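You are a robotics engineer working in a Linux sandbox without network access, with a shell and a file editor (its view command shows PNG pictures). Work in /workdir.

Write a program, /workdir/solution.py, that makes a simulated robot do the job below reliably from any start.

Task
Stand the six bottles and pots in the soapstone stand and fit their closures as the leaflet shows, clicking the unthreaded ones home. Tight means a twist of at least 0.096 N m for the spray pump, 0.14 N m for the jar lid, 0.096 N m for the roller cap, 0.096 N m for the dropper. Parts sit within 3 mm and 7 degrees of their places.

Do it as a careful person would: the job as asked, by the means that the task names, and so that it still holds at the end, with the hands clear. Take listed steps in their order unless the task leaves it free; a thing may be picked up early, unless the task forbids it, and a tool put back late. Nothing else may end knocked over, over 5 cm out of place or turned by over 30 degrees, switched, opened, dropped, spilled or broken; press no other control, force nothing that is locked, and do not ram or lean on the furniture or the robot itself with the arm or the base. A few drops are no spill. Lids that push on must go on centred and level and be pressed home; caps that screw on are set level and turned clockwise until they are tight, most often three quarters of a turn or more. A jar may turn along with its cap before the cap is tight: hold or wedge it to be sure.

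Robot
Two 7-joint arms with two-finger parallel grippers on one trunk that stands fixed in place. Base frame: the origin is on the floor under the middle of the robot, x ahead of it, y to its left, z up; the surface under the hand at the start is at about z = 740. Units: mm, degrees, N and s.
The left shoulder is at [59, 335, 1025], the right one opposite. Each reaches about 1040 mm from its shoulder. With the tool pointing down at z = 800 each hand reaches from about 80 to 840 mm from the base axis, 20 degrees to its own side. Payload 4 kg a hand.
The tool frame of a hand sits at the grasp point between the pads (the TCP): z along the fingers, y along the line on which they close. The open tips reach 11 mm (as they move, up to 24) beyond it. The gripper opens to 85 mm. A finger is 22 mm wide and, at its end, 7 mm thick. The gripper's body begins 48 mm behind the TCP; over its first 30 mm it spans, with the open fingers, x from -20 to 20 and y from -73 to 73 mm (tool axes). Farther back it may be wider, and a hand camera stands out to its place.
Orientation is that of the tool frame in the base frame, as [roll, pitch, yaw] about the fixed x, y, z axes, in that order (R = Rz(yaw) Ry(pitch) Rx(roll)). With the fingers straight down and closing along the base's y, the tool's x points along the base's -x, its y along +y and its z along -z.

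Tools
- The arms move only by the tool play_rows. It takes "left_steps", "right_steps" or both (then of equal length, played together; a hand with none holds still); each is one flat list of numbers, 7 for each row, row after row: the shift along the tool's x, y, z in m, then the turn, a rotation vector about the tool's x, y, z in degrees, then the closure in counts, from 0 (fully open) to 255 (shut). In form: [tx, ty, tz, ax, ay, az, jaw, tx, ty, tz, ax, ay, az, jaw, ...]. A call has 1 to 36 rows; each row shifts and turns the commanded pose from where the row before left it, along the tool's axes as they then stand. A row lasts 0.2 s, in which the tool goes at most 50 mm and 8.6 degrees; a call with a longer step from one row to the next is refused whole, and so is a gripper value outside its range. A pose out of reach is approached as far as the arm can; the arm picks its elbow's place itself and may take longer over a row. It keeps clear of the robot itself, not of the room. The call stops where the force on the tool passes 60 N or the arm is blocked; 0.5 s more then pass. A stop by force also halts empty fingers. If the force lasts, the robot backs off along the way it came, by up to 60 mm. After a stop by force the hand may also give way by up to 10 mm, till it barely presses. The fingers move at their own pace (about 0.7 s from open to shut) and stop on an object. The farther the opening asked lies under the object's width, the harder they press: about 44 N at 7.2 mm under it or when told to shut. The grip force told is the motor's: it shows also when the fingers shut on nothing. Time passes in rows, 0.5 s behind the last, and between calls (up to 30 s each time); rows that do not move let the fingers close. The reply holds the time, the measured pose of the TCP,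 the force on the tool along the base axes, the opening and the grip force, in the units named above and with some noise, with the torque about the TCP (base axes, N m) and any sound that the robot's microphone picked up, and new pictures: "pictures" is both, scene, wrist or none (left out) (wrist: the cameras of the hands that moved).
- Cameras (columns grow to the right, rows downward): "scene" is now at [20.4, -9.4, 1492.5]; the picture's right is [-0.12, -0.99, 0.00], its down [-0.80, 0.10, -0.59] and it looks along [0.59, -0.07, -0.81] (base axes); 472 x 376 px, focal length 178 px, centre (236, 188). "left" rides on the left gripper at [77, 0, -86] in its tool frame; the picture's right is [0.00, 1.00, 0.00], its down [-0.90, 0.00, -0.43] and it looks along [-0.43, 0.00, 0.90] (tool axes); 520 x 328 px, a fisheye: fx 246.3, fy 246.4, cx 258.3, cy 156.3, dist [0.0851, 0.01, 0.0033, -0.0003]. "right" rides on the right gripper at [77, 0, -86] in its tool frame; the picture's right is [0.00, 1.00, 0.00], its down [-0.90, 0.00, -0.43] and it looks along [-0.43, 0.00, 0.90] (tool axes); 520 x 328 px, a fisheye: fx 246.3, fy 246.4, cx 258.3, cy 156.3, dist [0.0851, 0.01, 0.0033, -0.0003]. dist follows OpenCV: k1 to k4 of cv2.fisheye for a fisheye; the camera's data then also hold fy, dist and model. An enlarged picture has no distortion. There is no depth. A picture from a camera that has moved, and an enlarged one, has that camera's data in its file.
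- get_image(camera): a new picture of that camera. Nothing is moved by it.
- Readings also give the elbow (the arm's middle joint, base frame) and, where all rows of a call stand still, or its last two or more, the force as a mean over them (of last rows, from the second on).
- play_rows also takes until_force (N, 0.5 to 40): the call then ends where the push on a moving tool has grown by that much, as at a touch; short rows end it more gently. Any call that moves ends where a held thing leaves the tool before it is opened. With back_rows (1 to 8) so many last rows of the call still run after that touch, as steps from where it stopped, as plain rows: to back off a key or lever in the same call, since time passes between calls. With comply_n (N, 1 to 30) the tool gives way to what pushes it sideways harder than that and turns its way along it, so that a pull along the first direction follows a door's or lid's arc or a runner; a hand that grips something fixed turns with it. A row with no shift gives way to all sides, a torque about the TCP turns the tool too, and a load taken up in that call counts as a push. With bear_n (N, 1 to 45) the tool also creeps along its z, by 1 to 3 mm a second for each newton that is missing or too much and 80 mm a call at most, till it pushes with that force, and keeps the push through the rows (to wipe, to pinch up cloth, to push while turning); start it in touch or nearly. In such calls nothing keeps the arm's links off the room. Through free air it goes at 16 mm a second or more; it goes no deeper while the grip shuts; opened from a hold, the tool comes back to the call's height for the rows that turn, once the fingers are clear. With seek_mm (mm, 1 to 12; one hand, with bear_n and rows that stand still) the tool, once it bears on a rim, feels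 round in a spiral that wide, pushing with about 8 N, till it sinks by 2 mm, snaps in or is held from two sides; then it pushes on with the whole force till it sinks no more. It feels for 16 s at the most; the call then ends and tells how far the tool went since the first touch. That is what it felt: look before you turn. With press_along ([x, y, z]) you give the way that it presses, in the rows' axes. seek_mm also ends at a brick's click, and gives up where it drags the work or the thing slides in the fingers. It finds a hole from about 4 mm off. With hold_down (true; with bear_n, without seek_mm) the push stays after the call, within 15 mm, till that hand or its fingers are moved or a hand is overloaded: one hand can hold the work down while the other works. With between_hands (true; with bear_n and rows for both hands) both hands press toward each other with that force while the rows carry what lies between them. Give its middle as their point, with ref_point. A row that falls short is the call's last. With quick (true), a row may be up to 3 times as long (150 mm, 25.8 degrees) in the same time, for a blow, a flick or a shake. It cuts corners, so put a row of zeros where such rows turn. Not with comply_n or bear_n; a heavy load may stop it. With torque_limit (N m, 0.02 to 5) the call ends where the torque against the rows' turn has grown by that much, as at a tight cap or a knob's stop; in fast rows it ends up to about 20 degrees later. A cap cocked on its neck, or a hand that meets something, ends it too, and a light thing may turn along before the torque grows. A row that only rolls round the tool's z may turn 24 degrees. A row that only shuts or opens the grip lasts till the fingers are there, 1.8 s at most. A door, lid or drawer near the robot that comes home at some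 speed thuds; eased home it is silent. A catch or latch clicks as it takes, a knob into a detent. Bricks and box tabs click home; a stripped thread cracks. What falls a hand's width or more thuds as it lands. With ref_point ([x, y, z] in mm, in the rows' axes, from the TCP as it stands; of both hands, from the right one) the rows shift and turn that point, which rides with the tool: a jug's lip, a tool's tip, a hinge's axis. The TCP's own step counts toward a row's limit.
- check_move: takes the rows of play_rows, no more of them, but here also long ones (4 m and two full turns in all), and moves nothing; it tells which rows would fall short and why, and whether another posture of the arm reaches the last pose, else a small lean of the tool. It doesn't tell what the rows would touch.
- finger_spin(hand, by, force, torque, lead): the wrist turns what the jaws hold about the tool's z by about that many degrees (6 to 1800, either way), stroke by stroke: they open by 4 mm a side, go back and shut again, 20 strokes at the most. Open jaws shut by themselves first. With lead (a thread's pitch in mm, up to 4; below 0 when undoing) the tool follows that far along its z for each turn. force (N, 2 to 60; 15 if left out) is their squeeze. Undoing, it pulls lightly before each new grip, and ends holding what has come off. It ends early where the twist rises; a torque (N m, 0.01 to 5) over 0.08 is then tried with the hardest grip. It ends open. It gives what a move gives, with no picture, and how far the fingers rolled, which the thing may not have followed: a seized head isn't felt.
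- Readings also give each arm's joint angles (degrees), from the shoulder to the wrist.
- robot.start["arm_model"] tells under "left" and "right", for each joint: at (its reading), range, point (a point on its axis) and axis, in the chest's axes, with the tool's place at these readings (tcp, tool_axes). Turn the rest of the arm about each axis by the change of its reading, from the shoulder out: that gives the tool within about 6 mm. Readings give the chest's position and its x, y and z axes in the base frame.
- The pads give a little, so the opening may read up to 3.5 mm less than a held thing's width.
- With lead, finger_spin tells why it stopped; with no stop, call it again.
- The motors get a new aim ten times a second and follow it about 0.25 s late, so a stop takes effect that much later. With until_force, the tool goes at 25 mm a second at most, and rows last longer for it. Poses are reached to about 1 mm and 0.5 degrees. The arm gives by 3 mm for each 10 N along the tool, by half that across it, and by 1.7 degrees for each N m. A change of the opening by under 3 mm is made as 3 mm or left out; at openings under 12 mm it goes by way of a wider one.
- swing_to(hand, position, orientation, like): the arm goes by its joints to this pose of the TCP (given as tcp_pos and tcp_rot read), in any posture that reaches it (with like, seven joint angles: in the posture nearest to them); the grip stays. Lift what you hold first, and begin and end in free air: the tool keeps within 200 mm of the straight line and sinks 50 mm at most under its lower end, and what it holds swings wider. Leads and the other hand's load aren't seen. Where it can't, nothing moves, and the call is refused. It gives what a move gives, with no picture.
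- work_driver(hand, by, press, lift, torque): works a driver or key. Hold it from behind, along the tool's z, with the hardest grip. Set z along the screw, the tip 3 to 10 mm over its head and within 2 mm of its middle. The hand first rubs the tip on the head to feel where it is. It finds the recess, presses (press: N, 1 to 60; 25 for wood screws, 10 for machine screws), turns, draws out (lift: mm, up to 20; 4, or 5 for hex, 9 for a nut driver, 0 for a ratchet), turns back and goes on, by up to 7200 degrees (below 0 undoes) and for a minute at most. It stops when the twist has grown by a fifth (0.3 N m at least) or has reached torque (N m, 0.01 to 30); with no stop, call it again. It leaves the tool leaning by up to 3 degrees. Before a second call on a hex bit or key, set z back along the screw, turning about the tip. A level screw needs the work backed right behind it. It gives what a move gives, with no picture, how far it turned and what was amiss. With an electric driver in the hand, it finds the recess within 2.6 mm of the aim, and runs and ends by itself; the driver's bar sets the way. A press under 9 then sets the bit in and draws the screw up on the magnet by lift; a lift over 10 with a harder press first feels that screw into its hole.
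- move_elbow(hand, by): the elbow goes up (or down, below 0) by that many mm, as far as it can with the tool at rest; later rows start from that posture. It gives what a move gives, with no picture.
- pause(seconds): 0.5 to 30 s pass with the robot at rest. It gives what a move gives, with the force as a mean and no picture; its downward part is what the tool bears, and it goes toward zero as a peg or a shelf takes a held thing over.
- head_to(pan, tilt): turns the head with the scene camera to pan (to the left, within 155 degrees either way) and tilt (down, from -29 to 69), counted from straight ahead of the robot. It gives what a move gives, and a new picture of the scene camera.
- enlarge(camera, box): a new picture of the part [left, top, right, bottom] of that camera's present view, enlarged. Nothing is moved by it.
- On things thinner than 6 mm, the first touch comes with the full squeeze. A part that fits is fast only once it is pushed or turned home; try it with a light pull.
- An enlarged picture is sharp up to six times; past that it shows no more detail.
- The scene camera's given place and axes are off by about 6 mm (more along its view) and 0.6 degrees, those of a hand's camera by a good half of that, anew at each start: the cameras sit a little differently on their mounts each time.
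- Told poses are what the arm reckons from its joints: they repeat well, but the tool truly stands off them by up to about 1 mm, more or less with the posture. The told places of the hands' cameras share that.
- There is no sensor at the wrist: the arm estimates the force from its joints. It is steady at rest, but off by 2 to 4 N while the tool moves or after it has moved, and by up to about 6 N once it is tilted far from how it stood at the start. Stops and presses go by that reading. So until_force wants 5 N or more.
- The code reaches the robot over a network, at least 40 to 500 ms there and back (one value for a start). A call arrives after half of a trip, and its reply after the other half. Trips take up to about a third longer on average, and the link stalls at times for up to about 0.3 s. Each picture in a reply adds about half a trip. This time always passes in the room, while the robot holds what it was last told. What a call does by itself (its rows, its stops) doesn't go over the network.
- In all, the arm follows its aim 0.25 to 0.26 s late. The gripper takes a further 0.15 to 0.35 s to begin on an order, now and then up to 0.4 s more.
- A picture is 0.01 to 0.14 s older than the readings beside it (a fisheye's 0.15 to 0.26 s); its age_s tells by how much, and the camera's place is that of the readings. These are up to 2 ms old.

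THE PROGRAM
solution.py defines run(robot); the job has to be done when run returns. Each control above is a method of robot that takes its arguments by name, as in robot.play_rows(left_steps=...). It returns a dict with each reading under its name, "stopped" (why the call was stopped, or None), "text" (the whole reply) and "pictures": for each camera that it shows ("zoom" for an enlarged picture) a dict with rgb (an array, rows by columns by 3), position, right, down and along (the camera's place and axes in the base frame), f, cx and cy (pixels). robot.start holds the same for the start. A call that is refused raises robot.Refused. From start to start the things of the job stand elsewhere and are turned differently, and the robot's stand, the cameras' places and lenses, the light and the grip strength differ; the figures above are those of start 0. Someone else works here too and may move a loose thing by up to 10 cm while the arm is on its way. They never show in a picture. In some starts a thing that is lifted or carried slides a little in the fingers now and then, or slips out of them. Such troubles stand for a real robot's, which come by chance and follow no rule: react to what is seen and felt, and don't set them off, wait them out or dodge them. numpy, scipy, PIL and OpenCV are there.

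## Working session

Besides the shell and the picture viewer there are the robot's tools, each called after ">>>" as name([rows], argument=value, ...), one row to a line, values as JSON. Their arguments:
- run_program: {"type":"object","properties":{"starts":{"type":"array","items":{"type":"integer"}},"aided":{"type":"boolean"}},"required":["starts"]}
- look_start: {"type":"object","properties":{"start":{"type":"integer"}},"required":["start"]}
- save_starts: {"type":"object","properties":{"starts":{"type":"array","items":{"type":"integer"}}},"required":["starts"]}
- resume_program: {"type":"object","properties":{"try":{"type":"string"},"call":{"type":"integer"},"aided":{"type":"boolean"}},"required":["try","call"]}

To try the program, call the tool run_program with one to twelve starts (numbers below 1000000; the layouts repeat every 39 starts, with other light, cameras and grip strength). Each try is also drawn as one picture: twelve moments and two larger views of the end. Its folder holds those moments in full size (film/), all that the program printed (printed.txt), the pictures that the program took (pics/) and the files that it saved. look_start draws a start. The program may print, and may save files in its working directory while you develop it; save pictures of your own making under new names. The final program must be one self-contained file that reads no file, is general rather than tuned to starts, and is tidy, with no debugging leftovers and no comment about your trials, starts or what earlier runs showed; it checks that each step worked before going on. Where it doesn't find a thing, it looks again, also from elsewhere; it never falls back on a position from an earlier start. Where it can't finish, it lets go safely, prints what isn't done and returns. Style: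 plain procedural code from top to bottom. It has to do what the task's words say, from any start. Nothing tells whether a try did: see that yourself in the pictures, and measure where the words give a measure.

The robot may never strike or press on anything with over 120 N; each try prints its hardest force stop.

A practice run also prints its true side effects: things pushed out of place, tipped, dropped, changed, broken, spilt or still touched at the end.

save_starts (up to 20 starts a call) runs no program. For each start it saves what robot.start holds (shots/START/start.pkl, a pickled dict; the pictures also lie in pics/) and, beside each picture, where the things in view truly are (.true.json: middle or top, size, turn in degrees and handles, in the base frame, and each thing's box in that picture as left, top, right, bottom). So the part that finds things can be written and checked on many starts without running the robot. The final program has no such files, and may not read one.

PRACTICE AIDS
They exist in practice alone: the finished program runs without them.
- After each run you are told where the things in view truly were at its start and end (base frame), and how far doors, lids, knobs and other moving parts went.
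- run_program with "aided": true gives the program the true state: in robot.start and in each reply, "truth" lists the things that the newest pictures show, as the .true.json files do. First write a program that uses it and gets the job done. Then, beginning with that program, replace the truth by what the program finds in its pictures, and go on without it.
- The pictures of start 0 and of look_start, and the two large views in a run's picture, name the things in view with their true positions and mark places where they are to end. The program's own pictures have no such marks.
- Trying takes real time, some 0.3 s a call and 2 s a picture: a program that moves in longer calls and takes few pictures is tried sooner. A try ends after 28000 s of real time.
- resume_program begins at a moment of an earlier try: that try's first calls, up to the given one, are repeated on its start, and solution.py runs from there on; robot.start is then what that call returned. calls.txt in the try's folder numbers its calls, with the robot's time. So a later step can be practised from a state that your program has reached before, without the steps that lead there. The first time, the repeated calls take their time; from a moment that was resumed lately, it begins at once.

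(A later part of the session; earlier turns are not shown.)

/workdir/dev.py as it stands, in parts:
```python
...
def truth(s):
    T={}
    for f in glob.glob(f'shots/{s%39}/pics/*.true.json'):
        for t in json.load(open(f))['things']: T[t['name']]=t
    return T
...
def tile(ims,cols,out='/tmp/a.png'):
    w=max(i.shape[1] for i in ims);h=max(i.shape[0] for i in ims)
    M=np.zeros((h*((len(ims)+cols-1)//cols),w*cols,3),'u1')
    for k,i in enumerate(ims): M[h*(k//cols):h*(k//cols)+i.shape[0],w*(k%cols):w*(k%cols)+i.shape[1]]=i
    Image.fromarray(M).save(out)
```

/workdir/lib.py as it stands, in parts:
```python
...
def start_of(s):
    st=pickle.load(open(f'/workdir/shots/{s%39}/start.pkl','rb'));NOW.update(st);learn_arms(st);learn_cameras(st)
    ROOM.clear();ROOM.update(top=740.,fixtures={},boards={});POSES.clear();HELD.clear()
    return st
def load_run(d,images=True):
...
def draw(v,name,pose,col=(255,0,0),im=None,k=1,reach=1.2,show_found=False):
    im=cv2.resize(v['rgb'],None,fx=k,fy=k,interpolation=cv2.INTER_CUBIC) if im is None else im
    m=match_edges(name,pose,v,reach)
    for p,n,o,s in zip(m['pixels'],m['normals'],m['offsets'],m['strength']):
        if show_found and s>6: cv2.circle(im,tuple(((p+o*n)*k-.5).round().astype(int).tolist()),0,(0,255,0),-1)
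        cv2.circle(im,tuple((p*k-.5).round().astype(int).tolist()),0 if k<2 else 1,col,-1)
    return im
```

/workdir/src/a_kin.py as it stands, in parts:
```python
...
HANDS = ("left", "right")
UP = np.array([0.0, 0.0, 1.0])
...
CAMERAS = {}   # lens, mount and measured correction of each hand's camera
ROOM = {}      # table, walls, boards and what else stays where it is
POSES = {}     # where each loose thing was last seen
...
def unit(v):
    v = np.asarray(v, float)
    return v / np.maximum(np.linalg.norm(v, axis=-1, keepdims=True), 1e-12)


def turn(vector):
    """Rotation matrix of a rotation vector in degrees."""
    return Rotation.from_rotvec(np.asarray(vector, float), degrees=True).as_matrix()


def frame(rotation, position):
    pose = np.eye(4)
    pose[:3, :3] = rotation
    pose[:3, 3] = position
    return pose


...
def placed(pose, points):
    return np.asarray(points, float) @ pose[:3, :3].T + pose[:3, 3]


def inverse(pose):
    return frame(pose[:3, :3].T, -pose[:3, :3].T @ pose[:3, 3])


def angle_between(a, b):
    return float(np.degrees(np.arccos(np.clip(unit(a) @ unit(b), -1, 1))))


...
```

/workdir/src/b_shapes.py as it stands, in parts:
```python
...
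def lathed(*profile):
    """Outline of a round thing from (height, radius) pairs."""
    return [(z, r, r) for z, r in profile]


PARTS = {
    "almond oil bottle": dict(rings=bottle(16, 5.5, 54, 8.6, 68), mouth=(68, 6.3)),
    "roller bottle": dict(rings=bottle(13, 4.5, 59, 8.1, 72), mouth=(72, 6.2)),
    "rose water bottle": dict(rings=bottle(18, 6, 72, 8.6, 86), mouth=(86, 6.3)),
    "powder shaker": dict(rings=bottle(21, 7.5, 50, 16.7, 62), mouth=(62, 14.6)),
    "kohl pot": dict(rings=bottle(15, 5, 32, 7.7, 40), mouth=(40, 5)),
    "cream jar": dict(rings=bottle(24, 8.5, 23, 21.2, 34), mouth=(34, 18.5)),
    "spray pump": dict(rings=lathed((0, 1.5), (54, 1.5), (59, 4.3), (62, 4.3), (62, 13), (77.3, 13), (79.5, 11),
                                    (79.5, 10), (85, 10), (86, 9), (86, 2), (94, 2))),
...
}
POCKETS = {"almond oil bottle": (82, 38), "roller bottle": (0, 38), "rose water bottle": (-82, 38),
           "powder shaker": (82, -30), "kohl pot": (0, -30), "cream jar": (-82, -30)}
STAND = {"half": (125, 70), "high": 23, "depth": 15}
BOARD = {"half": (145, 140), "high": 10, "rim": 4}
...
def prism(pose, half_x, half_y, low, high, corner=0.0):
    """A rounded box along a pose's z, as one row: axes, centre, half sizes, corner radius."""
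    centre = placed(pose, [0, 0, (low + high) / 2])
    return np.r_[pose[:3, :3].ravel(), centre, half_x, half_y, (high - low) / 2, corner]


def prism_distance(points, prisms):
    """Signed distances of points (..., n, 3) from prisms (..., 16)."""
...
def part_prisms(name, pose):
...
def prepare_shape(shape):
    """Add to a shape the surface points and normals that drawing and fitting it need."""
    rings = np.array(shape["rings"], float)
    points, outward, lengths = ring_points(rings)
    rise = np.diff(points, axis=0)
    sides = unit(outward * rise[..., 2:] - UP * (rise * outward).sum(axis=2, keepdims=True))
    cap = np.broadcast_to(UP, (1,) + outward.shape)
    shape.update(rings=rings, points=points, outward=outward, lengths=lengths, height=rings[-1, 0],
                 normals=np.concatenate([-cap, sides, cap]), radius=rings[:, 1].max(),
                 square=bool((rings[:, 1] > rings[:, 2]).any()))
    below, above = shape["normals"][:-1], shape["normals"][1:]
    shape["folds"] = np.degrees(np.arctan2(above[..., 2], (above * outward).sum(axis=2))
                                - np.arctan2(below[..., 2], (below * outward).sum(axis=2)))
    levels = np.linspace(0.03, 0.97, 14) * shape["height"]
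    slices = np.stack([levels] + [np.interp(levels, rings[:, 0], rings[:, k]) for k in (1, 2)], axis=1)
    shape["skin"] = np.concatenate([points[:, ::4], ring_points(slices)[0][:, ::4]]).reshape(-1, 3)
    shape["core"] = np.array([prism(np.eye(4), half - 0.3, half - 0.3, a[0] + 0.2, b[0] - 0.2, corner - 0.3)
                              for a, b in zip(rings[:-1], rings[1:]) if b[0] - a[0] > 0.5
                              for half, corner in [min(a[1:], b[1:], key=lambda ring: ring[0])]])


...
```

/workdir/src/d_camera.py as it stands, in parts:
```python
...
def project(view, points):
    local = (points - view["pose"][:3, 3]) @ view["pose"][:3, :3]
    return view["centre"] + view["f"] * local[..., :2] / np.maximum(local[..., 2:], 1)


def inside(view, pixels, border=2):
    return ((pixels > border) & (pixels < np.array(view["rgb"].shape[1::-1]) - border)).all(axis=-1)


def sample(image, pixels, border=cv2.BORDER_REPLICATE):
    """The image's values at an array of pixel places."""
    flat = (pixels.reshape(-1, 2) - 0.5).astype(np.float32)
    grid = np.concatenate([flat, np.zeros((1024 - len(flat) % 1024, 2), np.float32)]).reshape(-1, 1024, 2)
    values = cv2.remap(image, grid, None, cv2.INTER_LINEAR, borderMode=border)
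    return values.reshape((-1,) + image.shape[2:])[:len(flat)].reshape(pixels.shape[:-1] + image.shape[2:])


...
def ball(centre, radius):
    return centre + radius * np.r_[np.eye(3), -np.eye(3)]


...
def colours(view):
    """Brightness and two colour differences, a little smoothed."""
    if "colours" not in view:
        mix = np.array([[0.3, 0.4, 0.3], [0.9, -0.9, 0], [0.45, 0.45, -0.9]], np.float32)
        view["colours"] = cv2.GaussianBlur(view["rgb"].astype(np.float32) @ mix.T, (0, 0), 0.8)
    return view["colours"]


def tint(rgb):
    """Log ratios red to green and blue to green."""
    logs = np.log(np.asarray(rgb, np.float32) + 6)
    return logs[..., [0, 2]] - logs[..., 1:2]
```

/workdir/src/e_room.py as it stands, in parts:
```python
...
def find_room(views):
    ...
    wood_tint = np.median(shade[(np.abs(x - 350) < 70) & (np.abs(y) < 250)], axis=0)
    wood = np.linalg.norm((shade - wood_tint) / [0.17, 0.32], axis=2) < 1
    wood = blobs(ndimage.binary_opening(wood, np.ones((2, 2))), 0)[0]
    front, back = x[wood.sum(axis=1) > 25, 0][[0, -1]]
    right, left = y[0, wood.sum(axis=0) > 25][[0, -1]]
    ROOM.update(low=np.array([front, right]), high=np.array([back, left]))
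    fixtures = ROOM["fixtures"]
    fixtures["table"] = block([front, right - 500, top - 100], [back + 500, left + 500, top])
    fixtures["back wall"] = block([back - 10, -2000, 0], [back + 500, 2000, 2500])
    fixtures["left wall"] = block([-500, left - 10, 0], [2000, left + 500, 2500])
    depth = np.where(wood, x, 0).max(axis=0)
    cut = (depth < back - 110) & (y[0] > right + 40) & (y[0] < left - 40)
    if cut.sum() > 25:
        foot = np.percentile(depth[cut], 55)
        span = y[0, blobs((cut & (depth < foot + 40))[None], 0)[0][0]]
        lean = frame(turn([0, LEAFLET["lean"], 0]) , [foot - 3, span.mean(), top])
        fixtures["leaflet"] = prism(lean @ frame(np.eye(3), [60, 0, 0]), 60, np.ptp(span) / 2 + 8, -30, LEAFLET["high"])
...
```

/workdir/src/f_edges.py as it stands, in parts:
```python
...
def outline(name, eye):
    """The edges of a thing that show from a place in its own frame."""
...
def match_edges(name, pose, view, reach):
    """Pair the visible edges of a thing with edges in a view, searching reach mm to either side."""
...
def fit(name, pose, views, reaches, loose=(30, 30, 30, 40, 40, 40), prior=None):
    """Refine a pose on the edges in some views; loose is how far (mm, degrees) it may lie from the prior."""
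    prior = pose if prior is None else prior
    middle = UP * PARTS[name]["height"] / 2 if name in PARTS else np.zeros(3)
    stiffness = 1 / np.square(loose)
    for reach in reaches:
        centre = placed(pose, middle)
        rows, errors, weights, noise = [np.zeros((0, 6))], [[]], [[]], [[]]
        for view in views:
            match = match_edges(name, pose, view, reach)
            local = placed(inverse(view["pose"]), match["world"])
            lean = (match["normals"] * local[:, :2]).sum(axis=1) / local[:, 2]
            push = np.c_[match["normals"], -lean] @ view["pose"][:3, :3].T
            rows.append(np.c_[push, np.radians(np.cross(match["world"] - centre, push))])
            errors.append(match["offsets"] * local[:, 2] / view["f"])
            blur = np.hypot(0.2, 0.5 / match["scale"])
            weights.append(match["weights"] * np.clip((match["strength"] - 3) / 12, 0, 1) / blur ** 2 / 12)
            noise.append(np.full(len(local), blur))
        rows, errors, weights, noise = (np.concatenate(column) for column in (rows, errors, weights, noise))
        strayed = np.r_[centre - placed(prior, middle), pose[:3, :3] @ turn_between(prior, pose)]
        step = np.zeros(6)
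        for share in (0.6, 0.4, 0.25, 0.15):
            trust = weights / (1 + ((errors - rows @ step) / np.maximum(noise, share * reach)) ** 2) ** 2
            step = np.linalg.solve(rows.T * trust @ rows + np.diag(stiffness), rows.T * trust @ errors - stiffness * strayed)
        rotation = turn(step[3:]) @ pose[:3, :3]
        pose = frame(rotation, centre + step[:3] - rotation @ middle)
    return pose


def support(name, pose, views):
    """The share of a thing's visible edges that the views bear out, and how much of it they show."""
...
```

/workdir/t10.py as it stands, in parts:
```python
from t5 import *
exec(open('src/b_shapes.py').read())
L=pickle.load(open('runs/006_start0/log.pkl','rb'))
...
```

View /tmp/a.png

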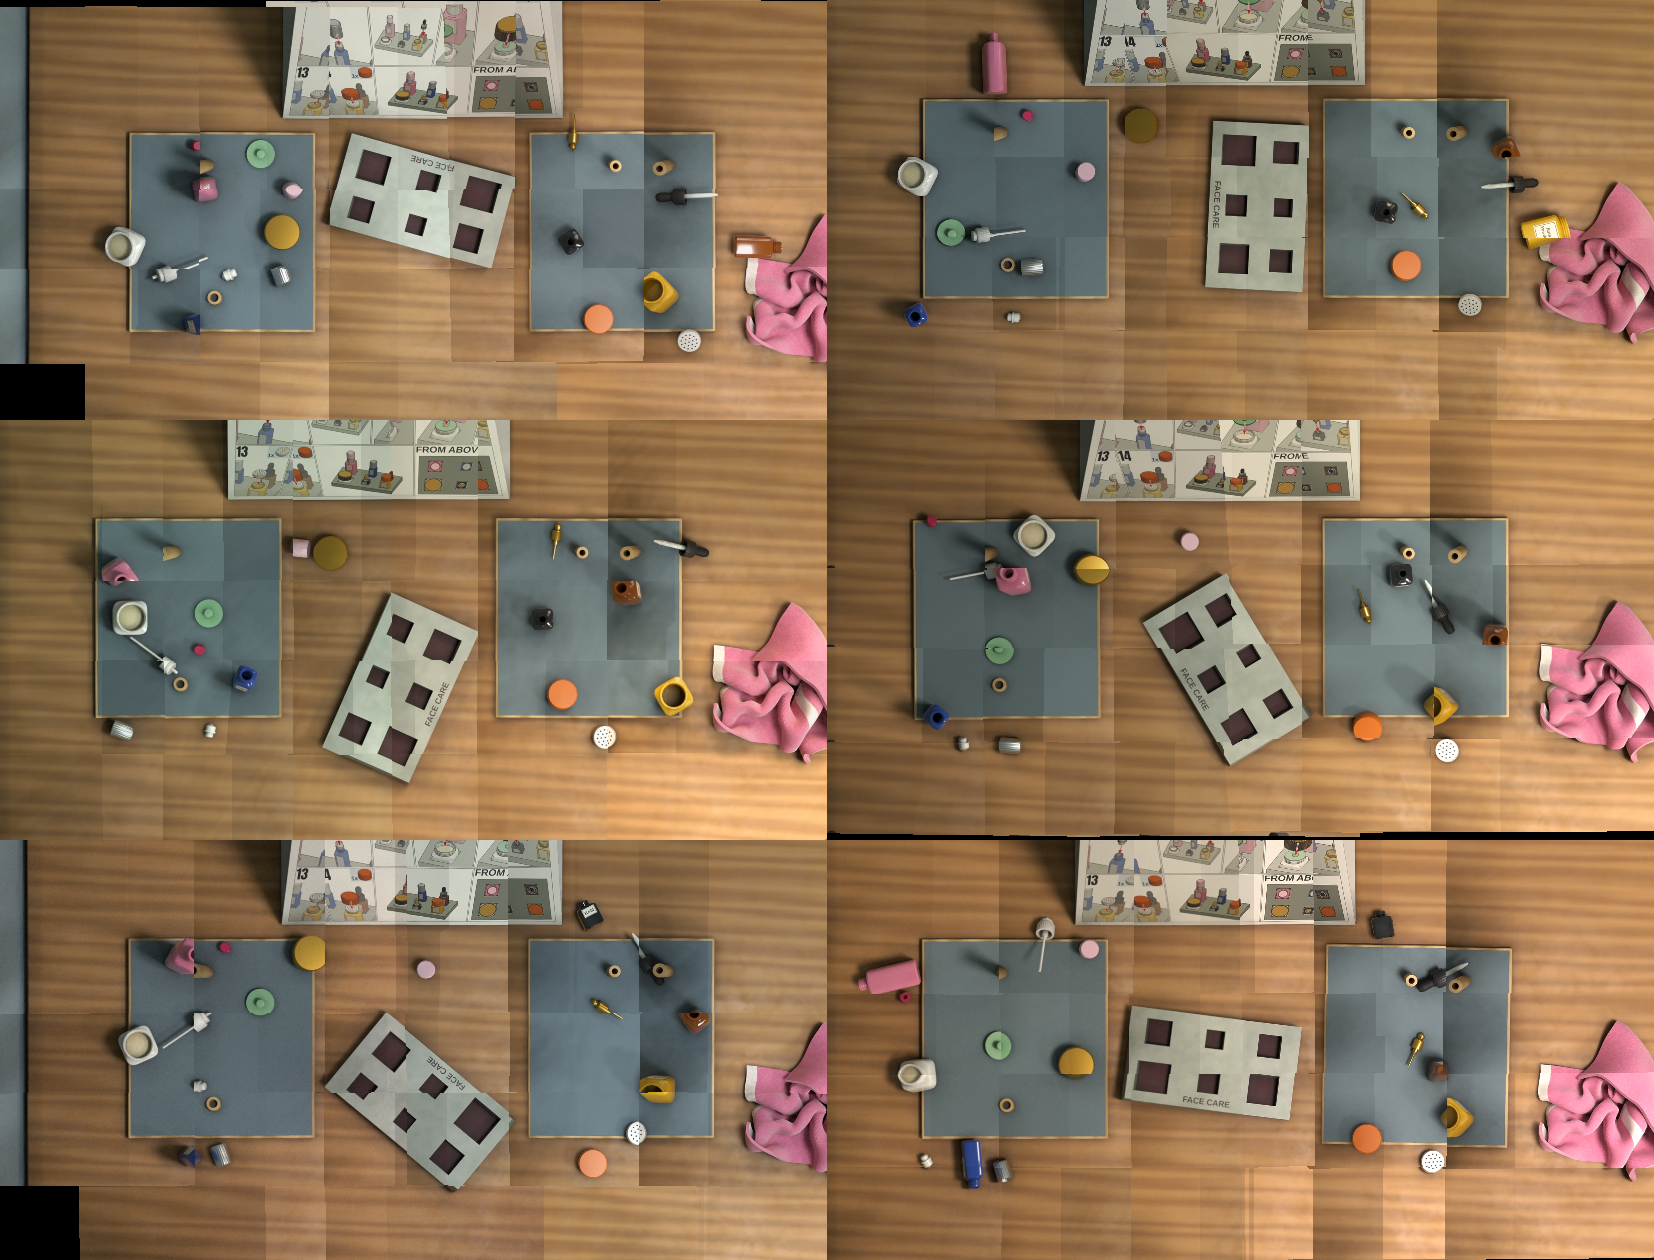

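```bash
cd /workdir && cat > t18.py <<'E'
exec(open('lib.py').read())
import collections
D=collections.defaultdict(list)
for d in (0,3,6,9,10,14,18,19,21,27,30,33):
  L=load_run(f'010_start{d}');T=truth(d)
  V=[v for v in L['views'] if v['tag']=='survey']
  for h in HANDS:
    ref={}
    for nm,pts in (('board',[placed(b,[[x,y,0] for x in range(-120,121,15) for y in range(-120,121,15)]) for b in ROOM['boards'].values()]),('wood',[np.array([[x,y,740.] for x in range(330,440,15) for y in range(-500,400,15)])]),('stand',[placed(POSES['stand'],[[x,y,0] for x in (-45,-40,40,45) for y in range(-50,60,5)])])):
      pts=np.concatenate(pts);c=[]
      for v in V:
        if v['hand']!=h: continue
        px=project(v,pts);ok=inside(v,px)
        if ok.any(): c.append(sample(v['rgb'],px[ok]))
      c=np.concatenate(c);ref[nm]=np.median(tint(c),0);ref[nm+'L']=np.median(c[:,1])
    print(d,h,ref['board'],ref['wood']-ref['board'],ref['stand']-ref['board'],ref['boardL'],ref['woodL'],ref['standL'])
E
python3 t18.py
```

```text
0 left [-0.15  0.01] [ 0.37 -0.36] [ 0.11 -0.1 ] 118.0 132.0 191.0
0 right [-0.08 -0.02] [ 0.37 -0.41] [ 0.09 -0.11] 141.0 144.0 187.0
3 left [-0.15  0.04] [ 0.39 -0.4 ] [ 0.1  -0.11] 108.0 127.0 193.0
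3 right [-0.1   0.02] [ 0.39 -0.43] [ 0.1  -0.11] 120.0 130.0 162.0
6 left [-0.15  0.03] [ 0.4  -0.39] [ 0.12 -0.11] 93.0 111.0 166.0
6 right [-0.12 -0.02] [ 0.4  -0.42] [ 0.1  -0.11] 109.0 122.0 154.0
9 left [-0.17  0.01] [ 0.4 -0.4] [ 0.12 -0.12] 98.0 121.0 181.0
9 right [-0.1  -0.01] [ 0.39 -0.43] [ 0.1  -0.12] 118.0 144.0 170.0
10 left [-0.14  0.03] [ 0.39 -0.38] [ 0.1 -0.1] 88.0 106.0 154.0
10 right [-0.16  0.05] [ 0.39 -0.41] [ 0.1  -0.12] 106.0 121.0 147.0
14 left [-0.14  0.01] [ 0.39 -0.4 ] [ 0.11 -0.11] 115.0 131.0 186.0
14 right [-0.08 -0.03] [ 0.38 -0.44] [ 0.08 -0.11] 152.0 164.0 201.0
18 left [-0.07 -0.06] [ 0.4 -0.4] [ 0.11 -0.11] 85.0 103.0 149.0
18 right [-0.14 -0.02] [ 0.38 -0.42] [ 0.09 -0.11] 148.0 179.0 207.0
19 left [-0.12  0.03] [ 0.39 -0.39] [ 0.1  -0.11] 99.0 112.0 176.0
19 right [-0.1   0.01] [ 0.4  -0.43] [ 0.1  -0.11] 124.0 129.0 164.0
21 left [-0.12 -0.01] [ 0.39 -0.39] [ 0.1 -0.1] 89.0 109.0 159.0
21 right [-0.1  -0.02] [ 0.39 -0.42] [ 0.1  -0.11] 125.0 138.0 174.0
27 left [-0.12  0.05] [ 0.42 -0.39] [ 0.12 -0.1 ] 101.0 109.0 161.0
27 right [-0.15  0.06] [ 0.4  -0.45] [ 0.1  -0.12] 116.0 131.0 150.0
30 left [-0.11 -0.02] [ 0.4  -0.42] [ 0.13 -0.13] 103.0 130.0 219.0
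30 right [-0.12 -0.02] [ 0.4  -0.41] [ 0.12 -0.14] 117.0 127.0 188.0
33 left [-0.09 -0.02] [ 0.38 -0.39] [ 0.1 -0.1] 106.0 116.5 175.0
33 right [-0.08  0.01] [ 0.38 -0.41] [ 0.09 -0.11] 132.0 137.0 174.0
```

```bash
cd /workdir && cat > t19.py <<'E'
exec(open('lib.py').read())
import collections
D=collections.defaultdict(list)
rng=np.random.default_rng(0)
for d in (0,3,6,9,10,14,18,19,21,27,30,33):
  L=load_run(f'010_start{d}');T=truth(d)
  V=[v for v in L['views'] if v['tag']=='survey']
  wb={}
  for h in HANDS:
    pts=placed(POSES['stand'],[[x,y,0] for x in (-45,-40,40,45) for y in range(-50,60,5)]);c=[]
    for v in V:
        px=project(v,pts);ok=inside(v,px)
        if v['hand']==h and ok.any(): c.append(sample(v['rgb'],px[ok]))
    wb[h]=np.median(tint(np.concatenate(c)),0)
  for v in V:
    im=cv2.GaussianBlur(v['rgb'],(0,0),1)
    for n,t in T.items():
        if n not in PARTS or n in('spray pump','dropper'): continue
        r=min(t['size'])*.42
        px=project(v,np.array(t['centre'])+rng.uniform(-r,r,(30,3))*[1,1,.3])
        if inside(v,px,25).all():
            c=sample(im,px);bg=np.median(sample(im,px.mean(0)+rng.uniform(-70,70,(200,2))).max(1))
            D[n].append(np.c_[tint(c)-wb[v['hand']],np.log((c.max(1)+6.)/(bg+6))])
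    for n,pts in (('board',np.concatenate([placed(b,rng.uniform(-120,120,(40,3))*[1,1,0]) for b in ROOM['boards'].values()])),('wood',rng.uniform([330,-500,740],[900,400,740],(100,3)))):
        px=project(v,pts);ok=inside(v,px)
        if ok.any(): c=sample(im,px[ok]);D[n].append(np.c_[tint(c)-wb[v['hand']],np.zeros(len(c))])
ims=[]
for n,l in D.items():
    a=np.concatenate(l);print(n.ljust(20),*[np.percentile(a[:,k],[10,25,50,75,90]) for k in range(3)])
    H=np.histogram2d(a[:,1],a[:,0],200,[[-1.9,1.1],[-1,2]])[0][::-1]
    im=(255*(H/H.max())**.35).astype('u1')[...,None].repeat(3,2);im=cv2.resize(im,(270,270),interpolation=0)
    for k in np.arange(-2,2,.5):
        if -1<=k<2: im[::5,int((k+1)*90)]=(255,0,0) if k else (0,255,0)
        if -1.9<k<1.1: im[int((1.1-k)*90),::5]=(255,0,0) if k else (0,255,0)
    cv2.putText(im,n,(2,12),0,.45,(255,255,0));ims.append(im)
tile(ims,6)
E
python3 t19.py
```

```text
roller cap           [-0.07 -0.04 -0.    0.02  0.04] [0.01 0.04 0.06 0.08 0.1 ] [-0.17 -0.04  0.16  0.44  0.69]
board                [-0.13 -0.11 -0.1  -0.09 -0.06] [0.08 0.1  0.11 0.12 0.13] [0. 0. 0. 0. 0.]
wood                 [-0.11 -0.09  0.19  0.3   0.32] [-0.36 -0.31 -0.11  0.1   0.12] [0. 0. 0. 0. 0.]
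inner disc           [-0.34 -0.31 -0.28 -0.26 -0.23] [-0.25 -0.22 -0.2  -0.17 -0.15] [-0.26  0.08  0.28  0.41  0.46]
spray nozzle         [0.45 0.9  1.11 1.17 1.21] [0.16 0.38 0.5  0.54 0.57] [-0.29  0.12  0.33  0.42  0.46]
spray cap            [0.17 0.18 0.2  0.21 0.24] [0.09 0.11 0.12 0.13 0.14] [0.12 0.38 0.51 0.63 0.7 ]
jar lid              [0.1  0.19 0.21 0.24 0.25] [-0.88 -0.85 -0.83 -0.8  -0.51] [-0.05 -0.01  0.06  0.3   0.56]
rose water bottle    [0.42 0.5  0.53 0.55 0.57] [0.13 0.22 0.25 0.26 0.27] [-0.05  0.15  0.27  0.35  0.52]
cream jar            [0.02 0.04 0.06 0.08 0.09] [-0.16 -0.15 -0.13  0.01  0.03] [0.11 0.28 0.42 0.55 0.63]
roller ball insert   [0.01 0.03 0.03 0.05 0.09] [-0.04  0.02  0.03  0.04  0.05] [-0.2   0.09  0.35  0.48  0.56]
kohl pot             [-0.04 -0.01  0.02  0.05  0.07] [0.   0.07 0.09 0.11 0.13] [-1.16 -1.02 -0.89 -0.63  0.06]
almond oil bottle    [0.23 0.41 0.5  0.55 0.59] [-0.72 -0.61 -0.44 -0.25 -0.08] [-0.65 -0.29 -0.06  0.09  0.23]
powder shaker        [0.16 0.24 0.29 0.35 0.48] [-1.77 -1.48 -1.2  -0.84 -0.59] [-0.96 -0.27  0.17  0.41  0.52]
sifter               [0.01 0.01 0.03 0.05 0.05] [0.03 0.06 0.08 0.11 0.12] [0.03 0.16 0.28 0.41 0.51]
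roller bottle        [-0.38 -0.31 -0.21 -0.02  0.05] [0.04 0.44 0.63 0.7  0.75] [-0.46 -0.13  0.13  0.27  0.44]
```

View /tmp/a.png

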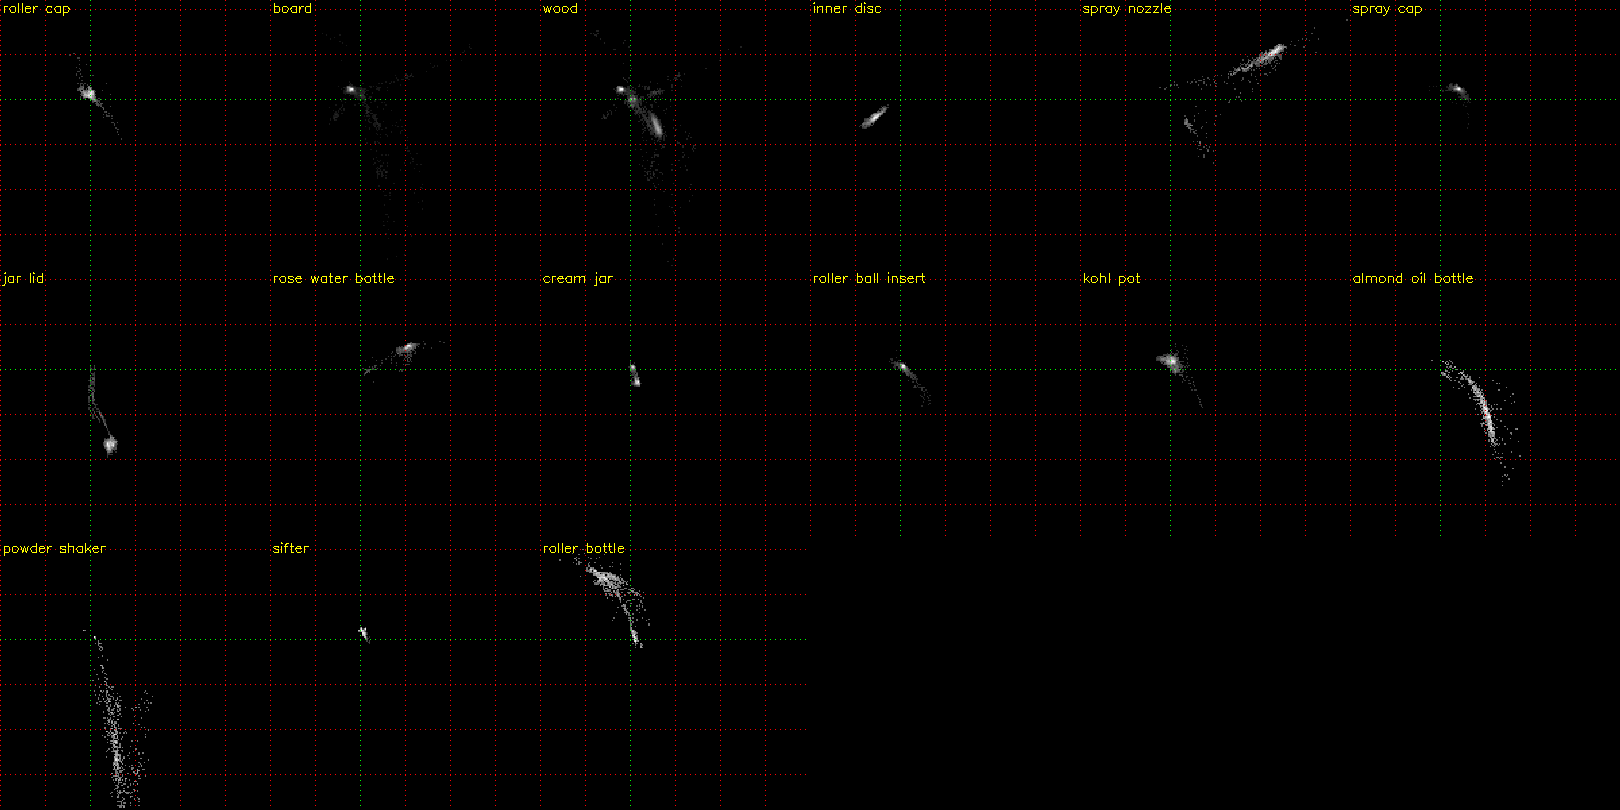

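```bash
cd /workdir && python3 - <<'E'
s=open('src/b_shapes.py').read()
s=s.replace('''POCKETS = {''','''SLEEVES = {"long sleeve": lathed((0, 8), (66, 8)), "wide sleeve": lathed((0, 9), (46, 9)),
           "short sleeve": lathed((0, 8), (28, 8)), "ring": lathed((0, 10.5), (8, 10.5))}
PARTS.update({name: dict(rings=rings, mouth=(rings[-1][0], rings[-1][1] - 4)) for name, rings in SLEEVES.items()})

# A colour is a stretch between two tints, taken against the stand's, and a tolerance.
WHITE = (0.01, 0.07, 0.06, -0.02, 0.05)
GOLD = (0.08, -0.62, 0.3, -1.0, 0.1)
WOOD = (0.2, -0.22, 0.33, -0.42, 0.07)
COLOURS = {"almond oil bottle": (0.45, -0.3, 0.6, -0.9, 0.08), "roller bottle": (-0.12, 0.45, -0.45, 0.85, 0.15),
           "rose water bottle": (0.4, 0.18, 0.62, 0.28, 0.08), "powder shaker": (0.17, -0.7, 0.4, -1.8, 0.12),
           "kohl pot": (0, 0.1, 0.04, 0.03, 0.12), "cream jar": (0.02, 0.05, 0.07, -0.15, 0.05), "spray pump": WHITE,
           "spray nozzle": (0.85, 0.36, 1.35, 0.65, 0.13), "spray cap": (0.17, 0.13, 0.25, 0.09, 0.05),
           "roller ball insert": WHITE, "roller cap": (-0.03, 0.08, 0.04, 0, 0.04), "dropper": (0, 0.1, 0.04, 0.03, 0.12),
           "inner disc": (-0.22, -0.15, -0.36, -0.27, 0.06), "jar lid": GOLD, "kohl stick": GOLD, "sifter": WHITE,
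           "shaker cap": (0.42, -0.3, 0.75, -0.9, 0.09), **dict.fromkeys(SLEEVES, WOOD)}
DARK = ("kohl pot", "dropper")
POCKETS = {''')
s=s.replace('''    below, above = shape["normals"][:-1]''','''    fine = np.arange(0.25, shape["height"], 0.5)
    shape["middle"] = UP * np.average(fine, weights=np.interp(fine, rings[:, 0], rings[:, 1]) ** 2)
    below, above = shape["normals"][:-1]''')
open('src/b_shapes.py','w').write(s)
s=open('src/f_edges.py').read()
s=s.replace('''UP * PARTS[name]["height"] / 2 if name in PARTS''','''PARTS[name]["middle"] if name in PARTS''')
open('src/f_edges.py','w').write(s)
E
cat > src/g_find.py <<'E'


def hues(view):
    """The tint of each pixel against the stand's, and its brightness against the picture's."""
    if "hues" not in view:
        smooth = cv2.GaussianBlur(view["rgb"].astype(np.float32), (0, 0), 1.0)
        bright = np.log(smooth.max(axis=2) + 6)
        view["hues"] = np.dstack([tint(smooth) - CAMERAS[view["hand"]]["white"],
                                  bright - np.percentile(bright[::8, ::8], 60)]).astype(np.float32)
    return view["hues"]


def likeness(name, hue):
    """From 0 to 1: how well hues agree with a thing's colour."""
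    start, run = np.array(COLOURS[name][:2]), np.subtract(COLOURS[name][2:4], COLOURS[name][:2])
    off = hue[..., :2] - start
    off = off - np.clip(off @ run / (run @ run), 0, 1)[..., None] * run
    alike = np.exp(-0.5 * (off * off).sum(axis=-1) / COLOURS[name][4] ** 2)
    dark = np.clip((-0.35 - hue[..., 2]) / 0.35, 0, 1)
    if name in DARK:
        return alike * dark
    return alike * (1 - dark) if COLOURS[name][4] < 0.055 else alike


def templates(name):
    """A thing's outline, thinned to few points, for each direction from which it may be seen."""
    shape = PARTS[name]
    if "templates" not in shape:
        table = []
        for pitch in np.arange(3.75, 180, 7.5):
            for spin in np.arange(5, 90, 10) if shape["square"] else [0]:
                edges = outline(name, shape["middle"] + 330 * turn(UP * spin) @ turn([0, pitch, 0]) @ UP)
                total = np.cumsum(edges["weights"])
                picks = np.searchsorted(total, (np.arange(44) + 0.5) / 44 * total[-1])
                table.append(np.c_[edges["points"], edges["outward"], edges["outer"]][picks])
        shape["templates"] = np.array(table).reshape(24, -1, 44, 7)
    return shape["templates"]


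def attitudes(name):
    """The ways in which a thing may lie or stand."""
    shape = PARTS[name]
    slender = shape["height"] > 6 * shape["radius"]
    tilts = (0, 8, 68, 79, 90, 100, 110, 121) if slender else (0, 15, 30, 45, 60, 75, 90, 102, 120, 140, 160, 180)
    rotations = []
    for tilt in (0,) if name in SLEEVES else tilts:
        count = max(1, round(np.sin(np.radians(tilt)) * np.clip(0.7 * shape["height"], 20, 60)))
        spins = (0,) if not shape["square"] else (0, 15, 30, 45, 60, 75) if count == 1 else (0, 30, 60)
        rotations += [(heading, tilt, spin) for heading in np.arange(count) * 360 / count for spin in spins]
    return Rotation.from_euler("ZYZ", rotations, degrees=True).as_matrix()


def evidence(name, view, centre, radius):
    """Round a place, for sixteen outward directions: how much each spot looks like the thing's edge."""
    scale = view["f"] / np.linalg.norm(centre - view["pose"][:3, 3])
    cell, half = 1.3 * scale, int(radius / 1.3) + 2
    corner = project(view, centre) - cell * half
    pixels = corner + cell * np.stack(np.meshgrid(*[np.arange(2 * half)] * 2), axis=-1)
    picture = sample(cv2.GaussianBlur(colours(view), (0, 0), 0.35 * cell), pixels)
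    alike = cv2.GaussianBlur(likeness(name, sample(hues(view), pixels)).astype(np.float32), (0, 0), 1.3)
    down, right = np.gradient(picture, axis=(0, 1))
    whole = (down ** 2 + right ** 2).sum(axis=2) + 1e-6
    slopes = np.gradient(alike)
    maps = np.zeros((2, 16, 2 * half, 2 * half), np.float32)
    for k, angle in enumerate(np.arange(8) * np.pi / 8):
        part = ((np.cos(angle) * right + np.sin(angle) * down) ** 2).sum(axis=2)
        edge = (part / whole) ** 3 * part / (part + 50)
        edge = cv2.GaussianBlur(cv2.dilate(edge.astype(np.float32), np.ones((2, 2)), anchor=(0, 0)), (0, 0), 0.8)
        fall = -3 * (np.cos(angle) * slopes[1] + np.sin(angle) * slopes[0])
        maps[0, k], maps[0, k + 8], maps[1, k], maps[1, k + 8] = edge, edge, edge + fall, edge - fall
    return np.where(inside(view, pixels), maps, np.float32(0.45)), corner, cell


def floors(place, radius):
    """The heights of what a thing near a place may rest on."""
    levels = []
    for pose, half in [(pose, BOARD["half"]) for pose in ROOM["boards"].values()] + [(POSES["stand"], STAND["half"])]:
        beyond = (np.abs(placed(inverse(pose), [*place[:2], 0])[:2]) - half).max()
        if beyond < -radius:
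            return [pose[2, 3]]
        if beyond < radius:
            levels += [pose[2, 3], (pose[2, 3] + ROOM["top"]) / 2]
    return levels + [ROOM["top"], ROOM["top"] + 5]


def guesses(name, place, views, count):
    """The poses near a place at which a thing's outline agrees best with some views."""
    shape, table, rotations = PARTS[name], templates(name), attitudes(name)
    skin = shape["points"][:, ::4].reshape(-1, 3) - shape["middle"]
    extent = np.linalg.norm(skin, axis=1).max()
    centres = np.c_[np.tile(place[:2], (len(rotations), 1)), -(rotations[:, 2] @ skin.T).min(axis=1)]
    spread = np.arange(-6, 7) * max(1.5, shape["radius"] / 10)
    levels = np.unique(floors(place, extent))
    centres[:, 2] += levels[0]
    shifts = np.stack(np.meshgrid(spread, spread, levels - levels[0]), axis=-1).reshape(-1, 3)
    scores = np.zeros((len(rotations), len(shifts)), np.float32)
    middle = centres.mean(axis=0)
    for view in views:
        maps, corner, cell = evidence(name, view, middle, 1.25 * extent + 0.5 * np.ptp(centres[:, 2]) + 24)
        eye = np.einsum("nij,ni->nj", rotations, unit(view["pose"][:3, 3] - centres))
        heading = np.degrees(np.arctan2(eye[:, 1], eye[:, 0])) % 360
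        rest = heading % 90 if shape["square"] else 0 * heading
        edges = table[np.minimum(np.degrees(np.arccos(eye[:, 2])) // 7.5, 23).astype(int), (rest // 10).astype(int) % 9]
        turned = (rotations @ turn((heading - rest)[:, None] * UP)).transpose(0, 2, 1)
        points = (edges[..., :3] - shape["middle"]) @ turned + centres[:, None]
        pixels = project(view, points)
        outward = project(view, points + edges[..., 3:6] @ turned) - pixels
        bins = np.round(np.arctan2(outward[..., 1], outward[..., 0]) * 8 / np.pi) % 16 + 16 * edges[..., 6]
        size = maps.shape[-1]
        cells = np.clip(np.round((pixels - corner) / cell), 0, size - 1)
        moves = np.round((project(view, middle + shifts) - project(view, middle)) / cell) @ [1, size]
        index = ((bins * size + cells[..., 1]) * size + cells[..., 0]).astype(np.int32)
        for column in index.T:
            scores += maps.take(column[:, None] + moves.astype(np.int32), mode="clip")
    best, poses = scores.max(axis=1), []
    for _ in range(min(count, len(best))):
        k = best.argmax()
        poses.append((best[k] / 44 / len(views), frame(rotations[k], centres[k] + shifts[scores[k].argmax()]
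                                                       - rotations[k] @ shape["middle"])))
        alike = rotations[:, :, 2] @ rotations[k, :, 2] > np.cos(np.radians(min(25, 900 / shape["height"])))
        if shape["square"]:
            alike &= np.abs(rotations[k, :, 0] @ rotations[:, :, :2]).max(axis=1) > 0.9
        best[alike] = -np.inf
    return poses


def merit(name, pose, views):
    """How much speaks for a pose: edges found and colours that agree, less those that are missing."""
    total = length = 0.0
    for view in views:
        match = match_edges(name, pose, view, 1.2)
        near = np.exp(-(match["offsets"] / np.hypot(1.0, 0.7 * match["scale"])) ** 2)
        found = near * np.clip((match["strength"] - 3) / 8, 0, 1)
        within, without = (likeness(name, sample(hues(view), match["pixels"] + match["normals"] * match["scale"] * step))
                           for step in (-1.5, 2.0))
        total += match["weights"] @ (found - 0.45 + 0.4 * match["outer"] * (within - without - 0.3))
        length += match["weights"] @ match["outer"]
    return total / (length + 40)


def views_of(place, views, count):
    """Some of the views that show a place, from directions as unlike as can be."""
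    place = np.array([*place[:2], ROOM["top"] + 25])
    views = [view for view in views if inside(view, project(view, place), 12)]
    rays = [unit(view["pose"][:3, 3] - place) for view in views]
    worth = [ray[2] ** 2 * (1 if inside(view, project(view, ball(place, 35))).all() else 0.4)
             for ray, view in zip(rays, views)]
    chosen = []
    while len(chosen) < min(count, len(views)):
        chosen.append(max(range(len(views)), key=lambda k: worth[k] * min(
            [40] + [angle_between(rays[k], rays[other]) for other in chosen])))
    return [views[k] for k in dict.fromkeys(chosen)]


def search_at(name, place, views, least=0.0):
    """The best pose of a thing near a place, and its merit."""
    views = views_of(place, views, 5)
    best = (-1.0, None)
    for score, pose in guesses(name, place, views[:4], 5) if views else ():
        if score > least:
            pose = fit(name, pose, views, (4, 3, 2, 1.5, 1.2), (8, 8, 4) + ((0.2,) * 3 if name in SLEEVES else (12,) * 3))
            best = max(best, (merit(name, pose, views), pose), key=lambda pair: pair[0])
            least = max(least, 0.75 * score)
    return best


def colour_spots(names, views):
    """For each thing, the places on the table where the views agree on its colour."""
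    step = 3
    grid = np.stack(np.meshgrid(*[np.arange(low, high, step) for low, high in zip(ROOM["low"], ROOM["high"])],
                                indexing="ij"), axis=-1)
    points = np.c_[grid.reshape(-1, 2), np.full(grid[..., 0].size, ROOM["top"] + 19)]
    cells, shades = [], []
    for view in views:
        pixels = project(view, points)
        cells.append(np.nonzero(inside(view, pixels))[0])
        shades.append(sample(hues(view), pixels[cells[-1]]))
    cells, shades = np.concatenate(cells), np.concatenate(shades)
    counts = np.bincount(cells, minlength=len(points)) + 0.5
    free = prism_distance(points, np.array([ROOM["fixtures"].get("leaflet", ROOM["fixtures"]["back wall"])]))[0] > 6
    on_stand = prism_distance(points - 10 * UP, np.array(part_prisms("stand", POSES["stand"])))[0] < 2
    on_board = prism_distance(points - 14 * UP, np.array([ROOM["fixtures"][key] for key in ROOM["boards"]])) < -4.9
    spots = {}
    for name in names:
        votes = np.bincount(cells, likeness(name, shades), len(points)) / counts * free
        votes *= ndimage.binary_erosion(on_board.any(axis=0).reshape(grid.shape[:2]), iterations=3).ravel() \
            if name in SLEEVES else ~(on_stand & (abs(COLOURS[name][0]) < 0.05))
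        sigma = 0.55 * PARTS[name]["radius"] / step
        near, wide = (ndimage.gaussian_filter(votes.reshape(grid.shape[:2]), sigma * k) for k in (1, 3))
        peak = near - 0.7 * wide
        tops = (peak == ndimage.maximum_filter(peak, 5)) & (peak > max(0.04, 0.2 * peak.max()))
        spots[name] = grid[tops][np.argsort(-peak[tops])]
    return spots


def overlap(name, pose):
    """How deep a thing at a pose would be inside the others."""
    rows = [row for thing, at in POSES.items() if thing not in (name, "stand") for row in part_prisms(thing, at)]
    shape = PARTS[name]
    points = placed(pose, np.r_[shape["skin"][::3], np.linspace(0, shape["height"], 12)[:, None] * UP])
    return -prism_distance(points, np.array(rows)).min() if rows else -1.0


def search(names, views, enough=0.12):
    """Look for things all over the table and note those that are found."""
    found = []
    for name, places in colour_spots(names, views).items():
        least = 0.35
        for place in places[:8]:
            score, pose = search_at(name, place, views, least)
            if score > enough:
                found.append((score * PARTS[name]["radius"] ** 0.3, name, pose))
                least = max(least, score + 0.1)
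    for score, name, pose in sorted(found, key=lambda entry: -entry[0]):
        if name not in POSES and overlap(name, pose) < 3.5:
            POSES[name] = pose
    return found
E
cat >> lib.py <<'E'
def survey_of(d):
    L=load_run(d);V=[v for v in L['views'] if v['tag']=='survey']
    pts=placed(POSES['stand'],[[x,y,0] for x in (-45,-40,40,45) for y in range(-50,60,5)])
    for h in HANDS:
        c=[sample(v['rgb'],project(v,pts)[inside(v,project(v,pts))]) for v in V if v['hand']==h]
        CAMERAS[h].setdefault('white',np.median(tint(np.concatenate(c)),0))
    for k,b in ROOM['boards'].items():
        b=fit('board',b,V,(20,12,6,3,1.5),(30,30,2,.2,.2,3));ROOM['boards'][k]=b;ROOM['fixtures'][k]=prism(b,*BOARD['half'],-10,0)
    return L,V
def crop(v,name,pose,size=150,col=(255,0,0),r=None,**kw):
    c=placed(pose,UP*PARTS[name]['height']/2);r=r or np.hypot(PARTS[name]['height']/2,PARTS[name]['radius']*1.3)*1.15+2
    p=project(v,c);h=r*v['f']/np.linalg.norm(c-v['pose'][:3,3]);k=size/(2*h)
    M=np.array([[k,0,-(p[0]-h)*k+.5*k-.5],[0,k,-(p[1]-h)*k+.5*k-.5]]);im=cv2.warpAffine(v['rgb'],M,(size,size),flags=cv2.INTER_CUBIC)
    im=(255*(im/255.)**.8).astype('u1')
    if col is not None:
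      m=match_edges(name,pose,v,1.2)
      for q in m['pixels']:
        x,y=((q-p+h)*k-.5).round().astype(int)
        if 0<=x<size and 0<=y<size: im[y,x]=col
    return im
def err(name,pose,T):
    if name not in T: return None
    t=T[name];c=placed(pose,UP*PARTS[name]['height']/2)
    return np.r_[c-t['centre'],angle_between(pose[:3,2],UP)-t['tilt']]
E
cat > t20.py <<'E'
exec(open('lib.py').read())
ims=[]
for d in sys.argv[1:]:
    L,V=survey_of('010_start'+d);T=truth(int(d));t=time.time()
    print(d,[(b[:3,3],np.degrees(b[1,0]).round(1),np.round(support('board',b,V)[0],2)) for b in ROOM['boards'].values()])
    F=search(list(PARTS),V);print('time',time.time()-t)
    for n in PARTS:
        if n in POSES:
            vs=views_of(placed(POSES[n],PARTS[n]['middle']),V,5)
            print(n.ljust(20),np.round(sorted([f[0]/PARTS[n]['radius']**.3 for f in F if f[1]==n])[::-1],2),round(merit(n,POSES[n],vs),2),err(n,POSES[n],T) if n in T else POSES[n][:3,3])
            ims+=[crop(v,n,POSES[n]) for v in vs[:2]]
        else: print(n,'MISSING')
tile(ims,10)
E
python3 t20.py 3
```

```text
3 [(array([ 618.13, -412.18,  750.48]), np.float64(-0.0), np.float64(0.33)), (array([617.5 , 186.89, 750.35]), np.float64(-0.0), np.float64(0.4))]
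time 23.911425590515137
almond oil bottle MISSING
roller bottle        [0.28] 0.28 [-0.13 -0.79  0.98  0.38]
rose water bottle    [0.33] 0.33 [-0.43 -1.23  0.04  1.  ]
powder shaker        [0.25] 0.25 [0.43 0.76 0.98 1.52]
kohl pot MISSING
cream jar            [0.33] 0.33 [ 0.86 -0.96 -0.21  1.32]
spray pump           [0.51] 0.51 [-0.87 -2.21  5.49  3.79]
spray nozzle         [0.2] 0.2 [-1.05 -0.94  1.58  2.46]
spray cap            [0.18] 0.18 [-1.2  -1.64  1.62  2.28]
roller ball insert   [0.23] 0.23 [  0.2   -3.29   2.99 -67.03]
roller cap MISSING
dropper MISSING
inner disc           [0.23] 0.23 [-0.29 -1.57  1.96  3.18]
jar lid MISSING
kohl stick MISSING
sifter               [0.27] 0.27 [ 0.3   0.05  0.27 -2.04]
shaker cap MISSING
long sleeve MISSING
wide sleeve MISSING
short sleeve MISSING
ring MISSING
```

View /tmp/a.png

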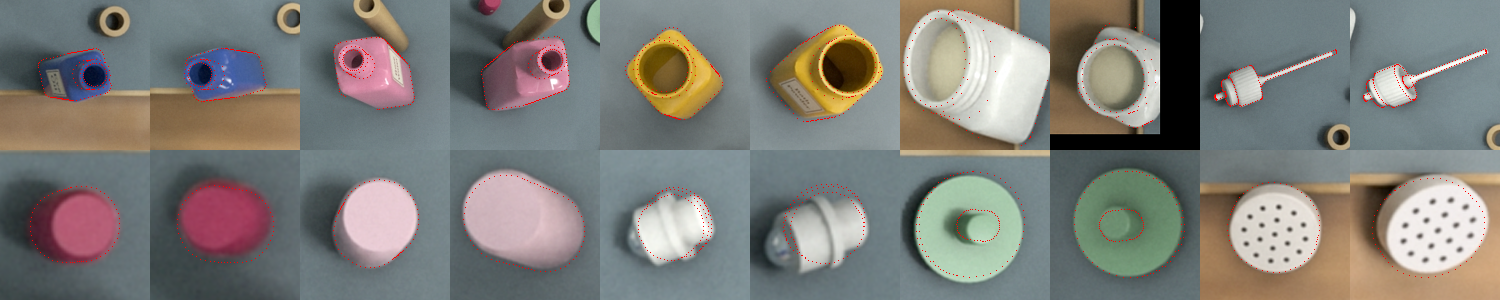

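```bash
cd /workdir && cat > t21.py <<'E'
exec(open('lib.py').read())
for d in sys.argv[1:]:
  L,V=survey_of('010_start'+d)
  for b in ROOM['boards'].values():
    o=[[] for _ in range(4)]
    for v in V:
        m=match_edges('board',b,v,4)
        for k,s in enumerate(([1,0,0],[0,1,0],[-1,0,0],[0,-1,0])):
            ok=(m['outward']@s>.5)&(m['strength']>10)
            if ok.sum()>4: o[k].append(round(float(np.median(m['offsets'][ok])/m['scale']),1))
    print(d,b[:3,3]);[print('   ',x) for x in o]
v=V[30];tile([draw(v,'board',b) for v in V[28:34] for b in list(ROOM['boards'].values())[1:]],3)
E
python3 t21.py 3 9
```

```text
3 [ 618.13 -412.18  750.48]
    [-3.1, -3.3, 3.7, 3.7, -0.1, 0.9, -0.2, 1.2, -1.2, -1.1]
    [-2.6, -2.4, -0.7, -0.1, 2.2, 0.7, -0.5, -0.9, -0.3, 0.7, 1.1, 0.3, -0.6, -1.3]
    []
    [1.1, 0.2, -0.6, -2.2, -0.2, -1.0, -0.2, -0.2, 0.5, 0.6]
3 [617.5  186.89 750.35]
    [1.7, 1.5, 0.8, -0.1, 0.8, -0.1, -0.8, -1.3, -0.6, -0.5]
    [0.9, -0.1, -0.0, -0.3, -0.3, -0.3, 0.1, 0.1, 0.4, 0.4]
    []
    [1.5, 1.1, -0.1, -0.4, -0.9, -0.0, 0.3, 0.9, -2.8, -1.2, 0.0]
9 [668.76 238.29 750.28]
    [-1.8, -2.2, -0.7, 0.0, -0.6, 0.2, 0.8, 0.7, 3.0, 2.2]
    [-0.5, -0.2, 0.5, 1.5, 0.8, 0.8, 0.6, 0.5, -0.1, -0.2, -0.6, -0.5]
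    []
    [-1.3, -0.4, 0.4, 0.5, 0.6, 0.1, -0.6, -0.9, -0.1, -0.2, 0.3, 0.7, 2.0, 0.6, 0.0, -0.4]
9 [ 658.3  -362.07  750.26]
    []
    [2.1, 1.1, 0.5, 0.0, -1.5, -0.4, -0.3, 0.3, 0.3, 0.1, -0.5, -1.3, 0.4, -0.1, 1.2, 1.7]
    [-3.2, -2.8, 1.7, 1.0, -0.3, 0.2, 0.1, 1.3, -1.6, -0.8]
    [-0.2, -0.1, 0.6, 1.2, -0.1, -0.3]
```

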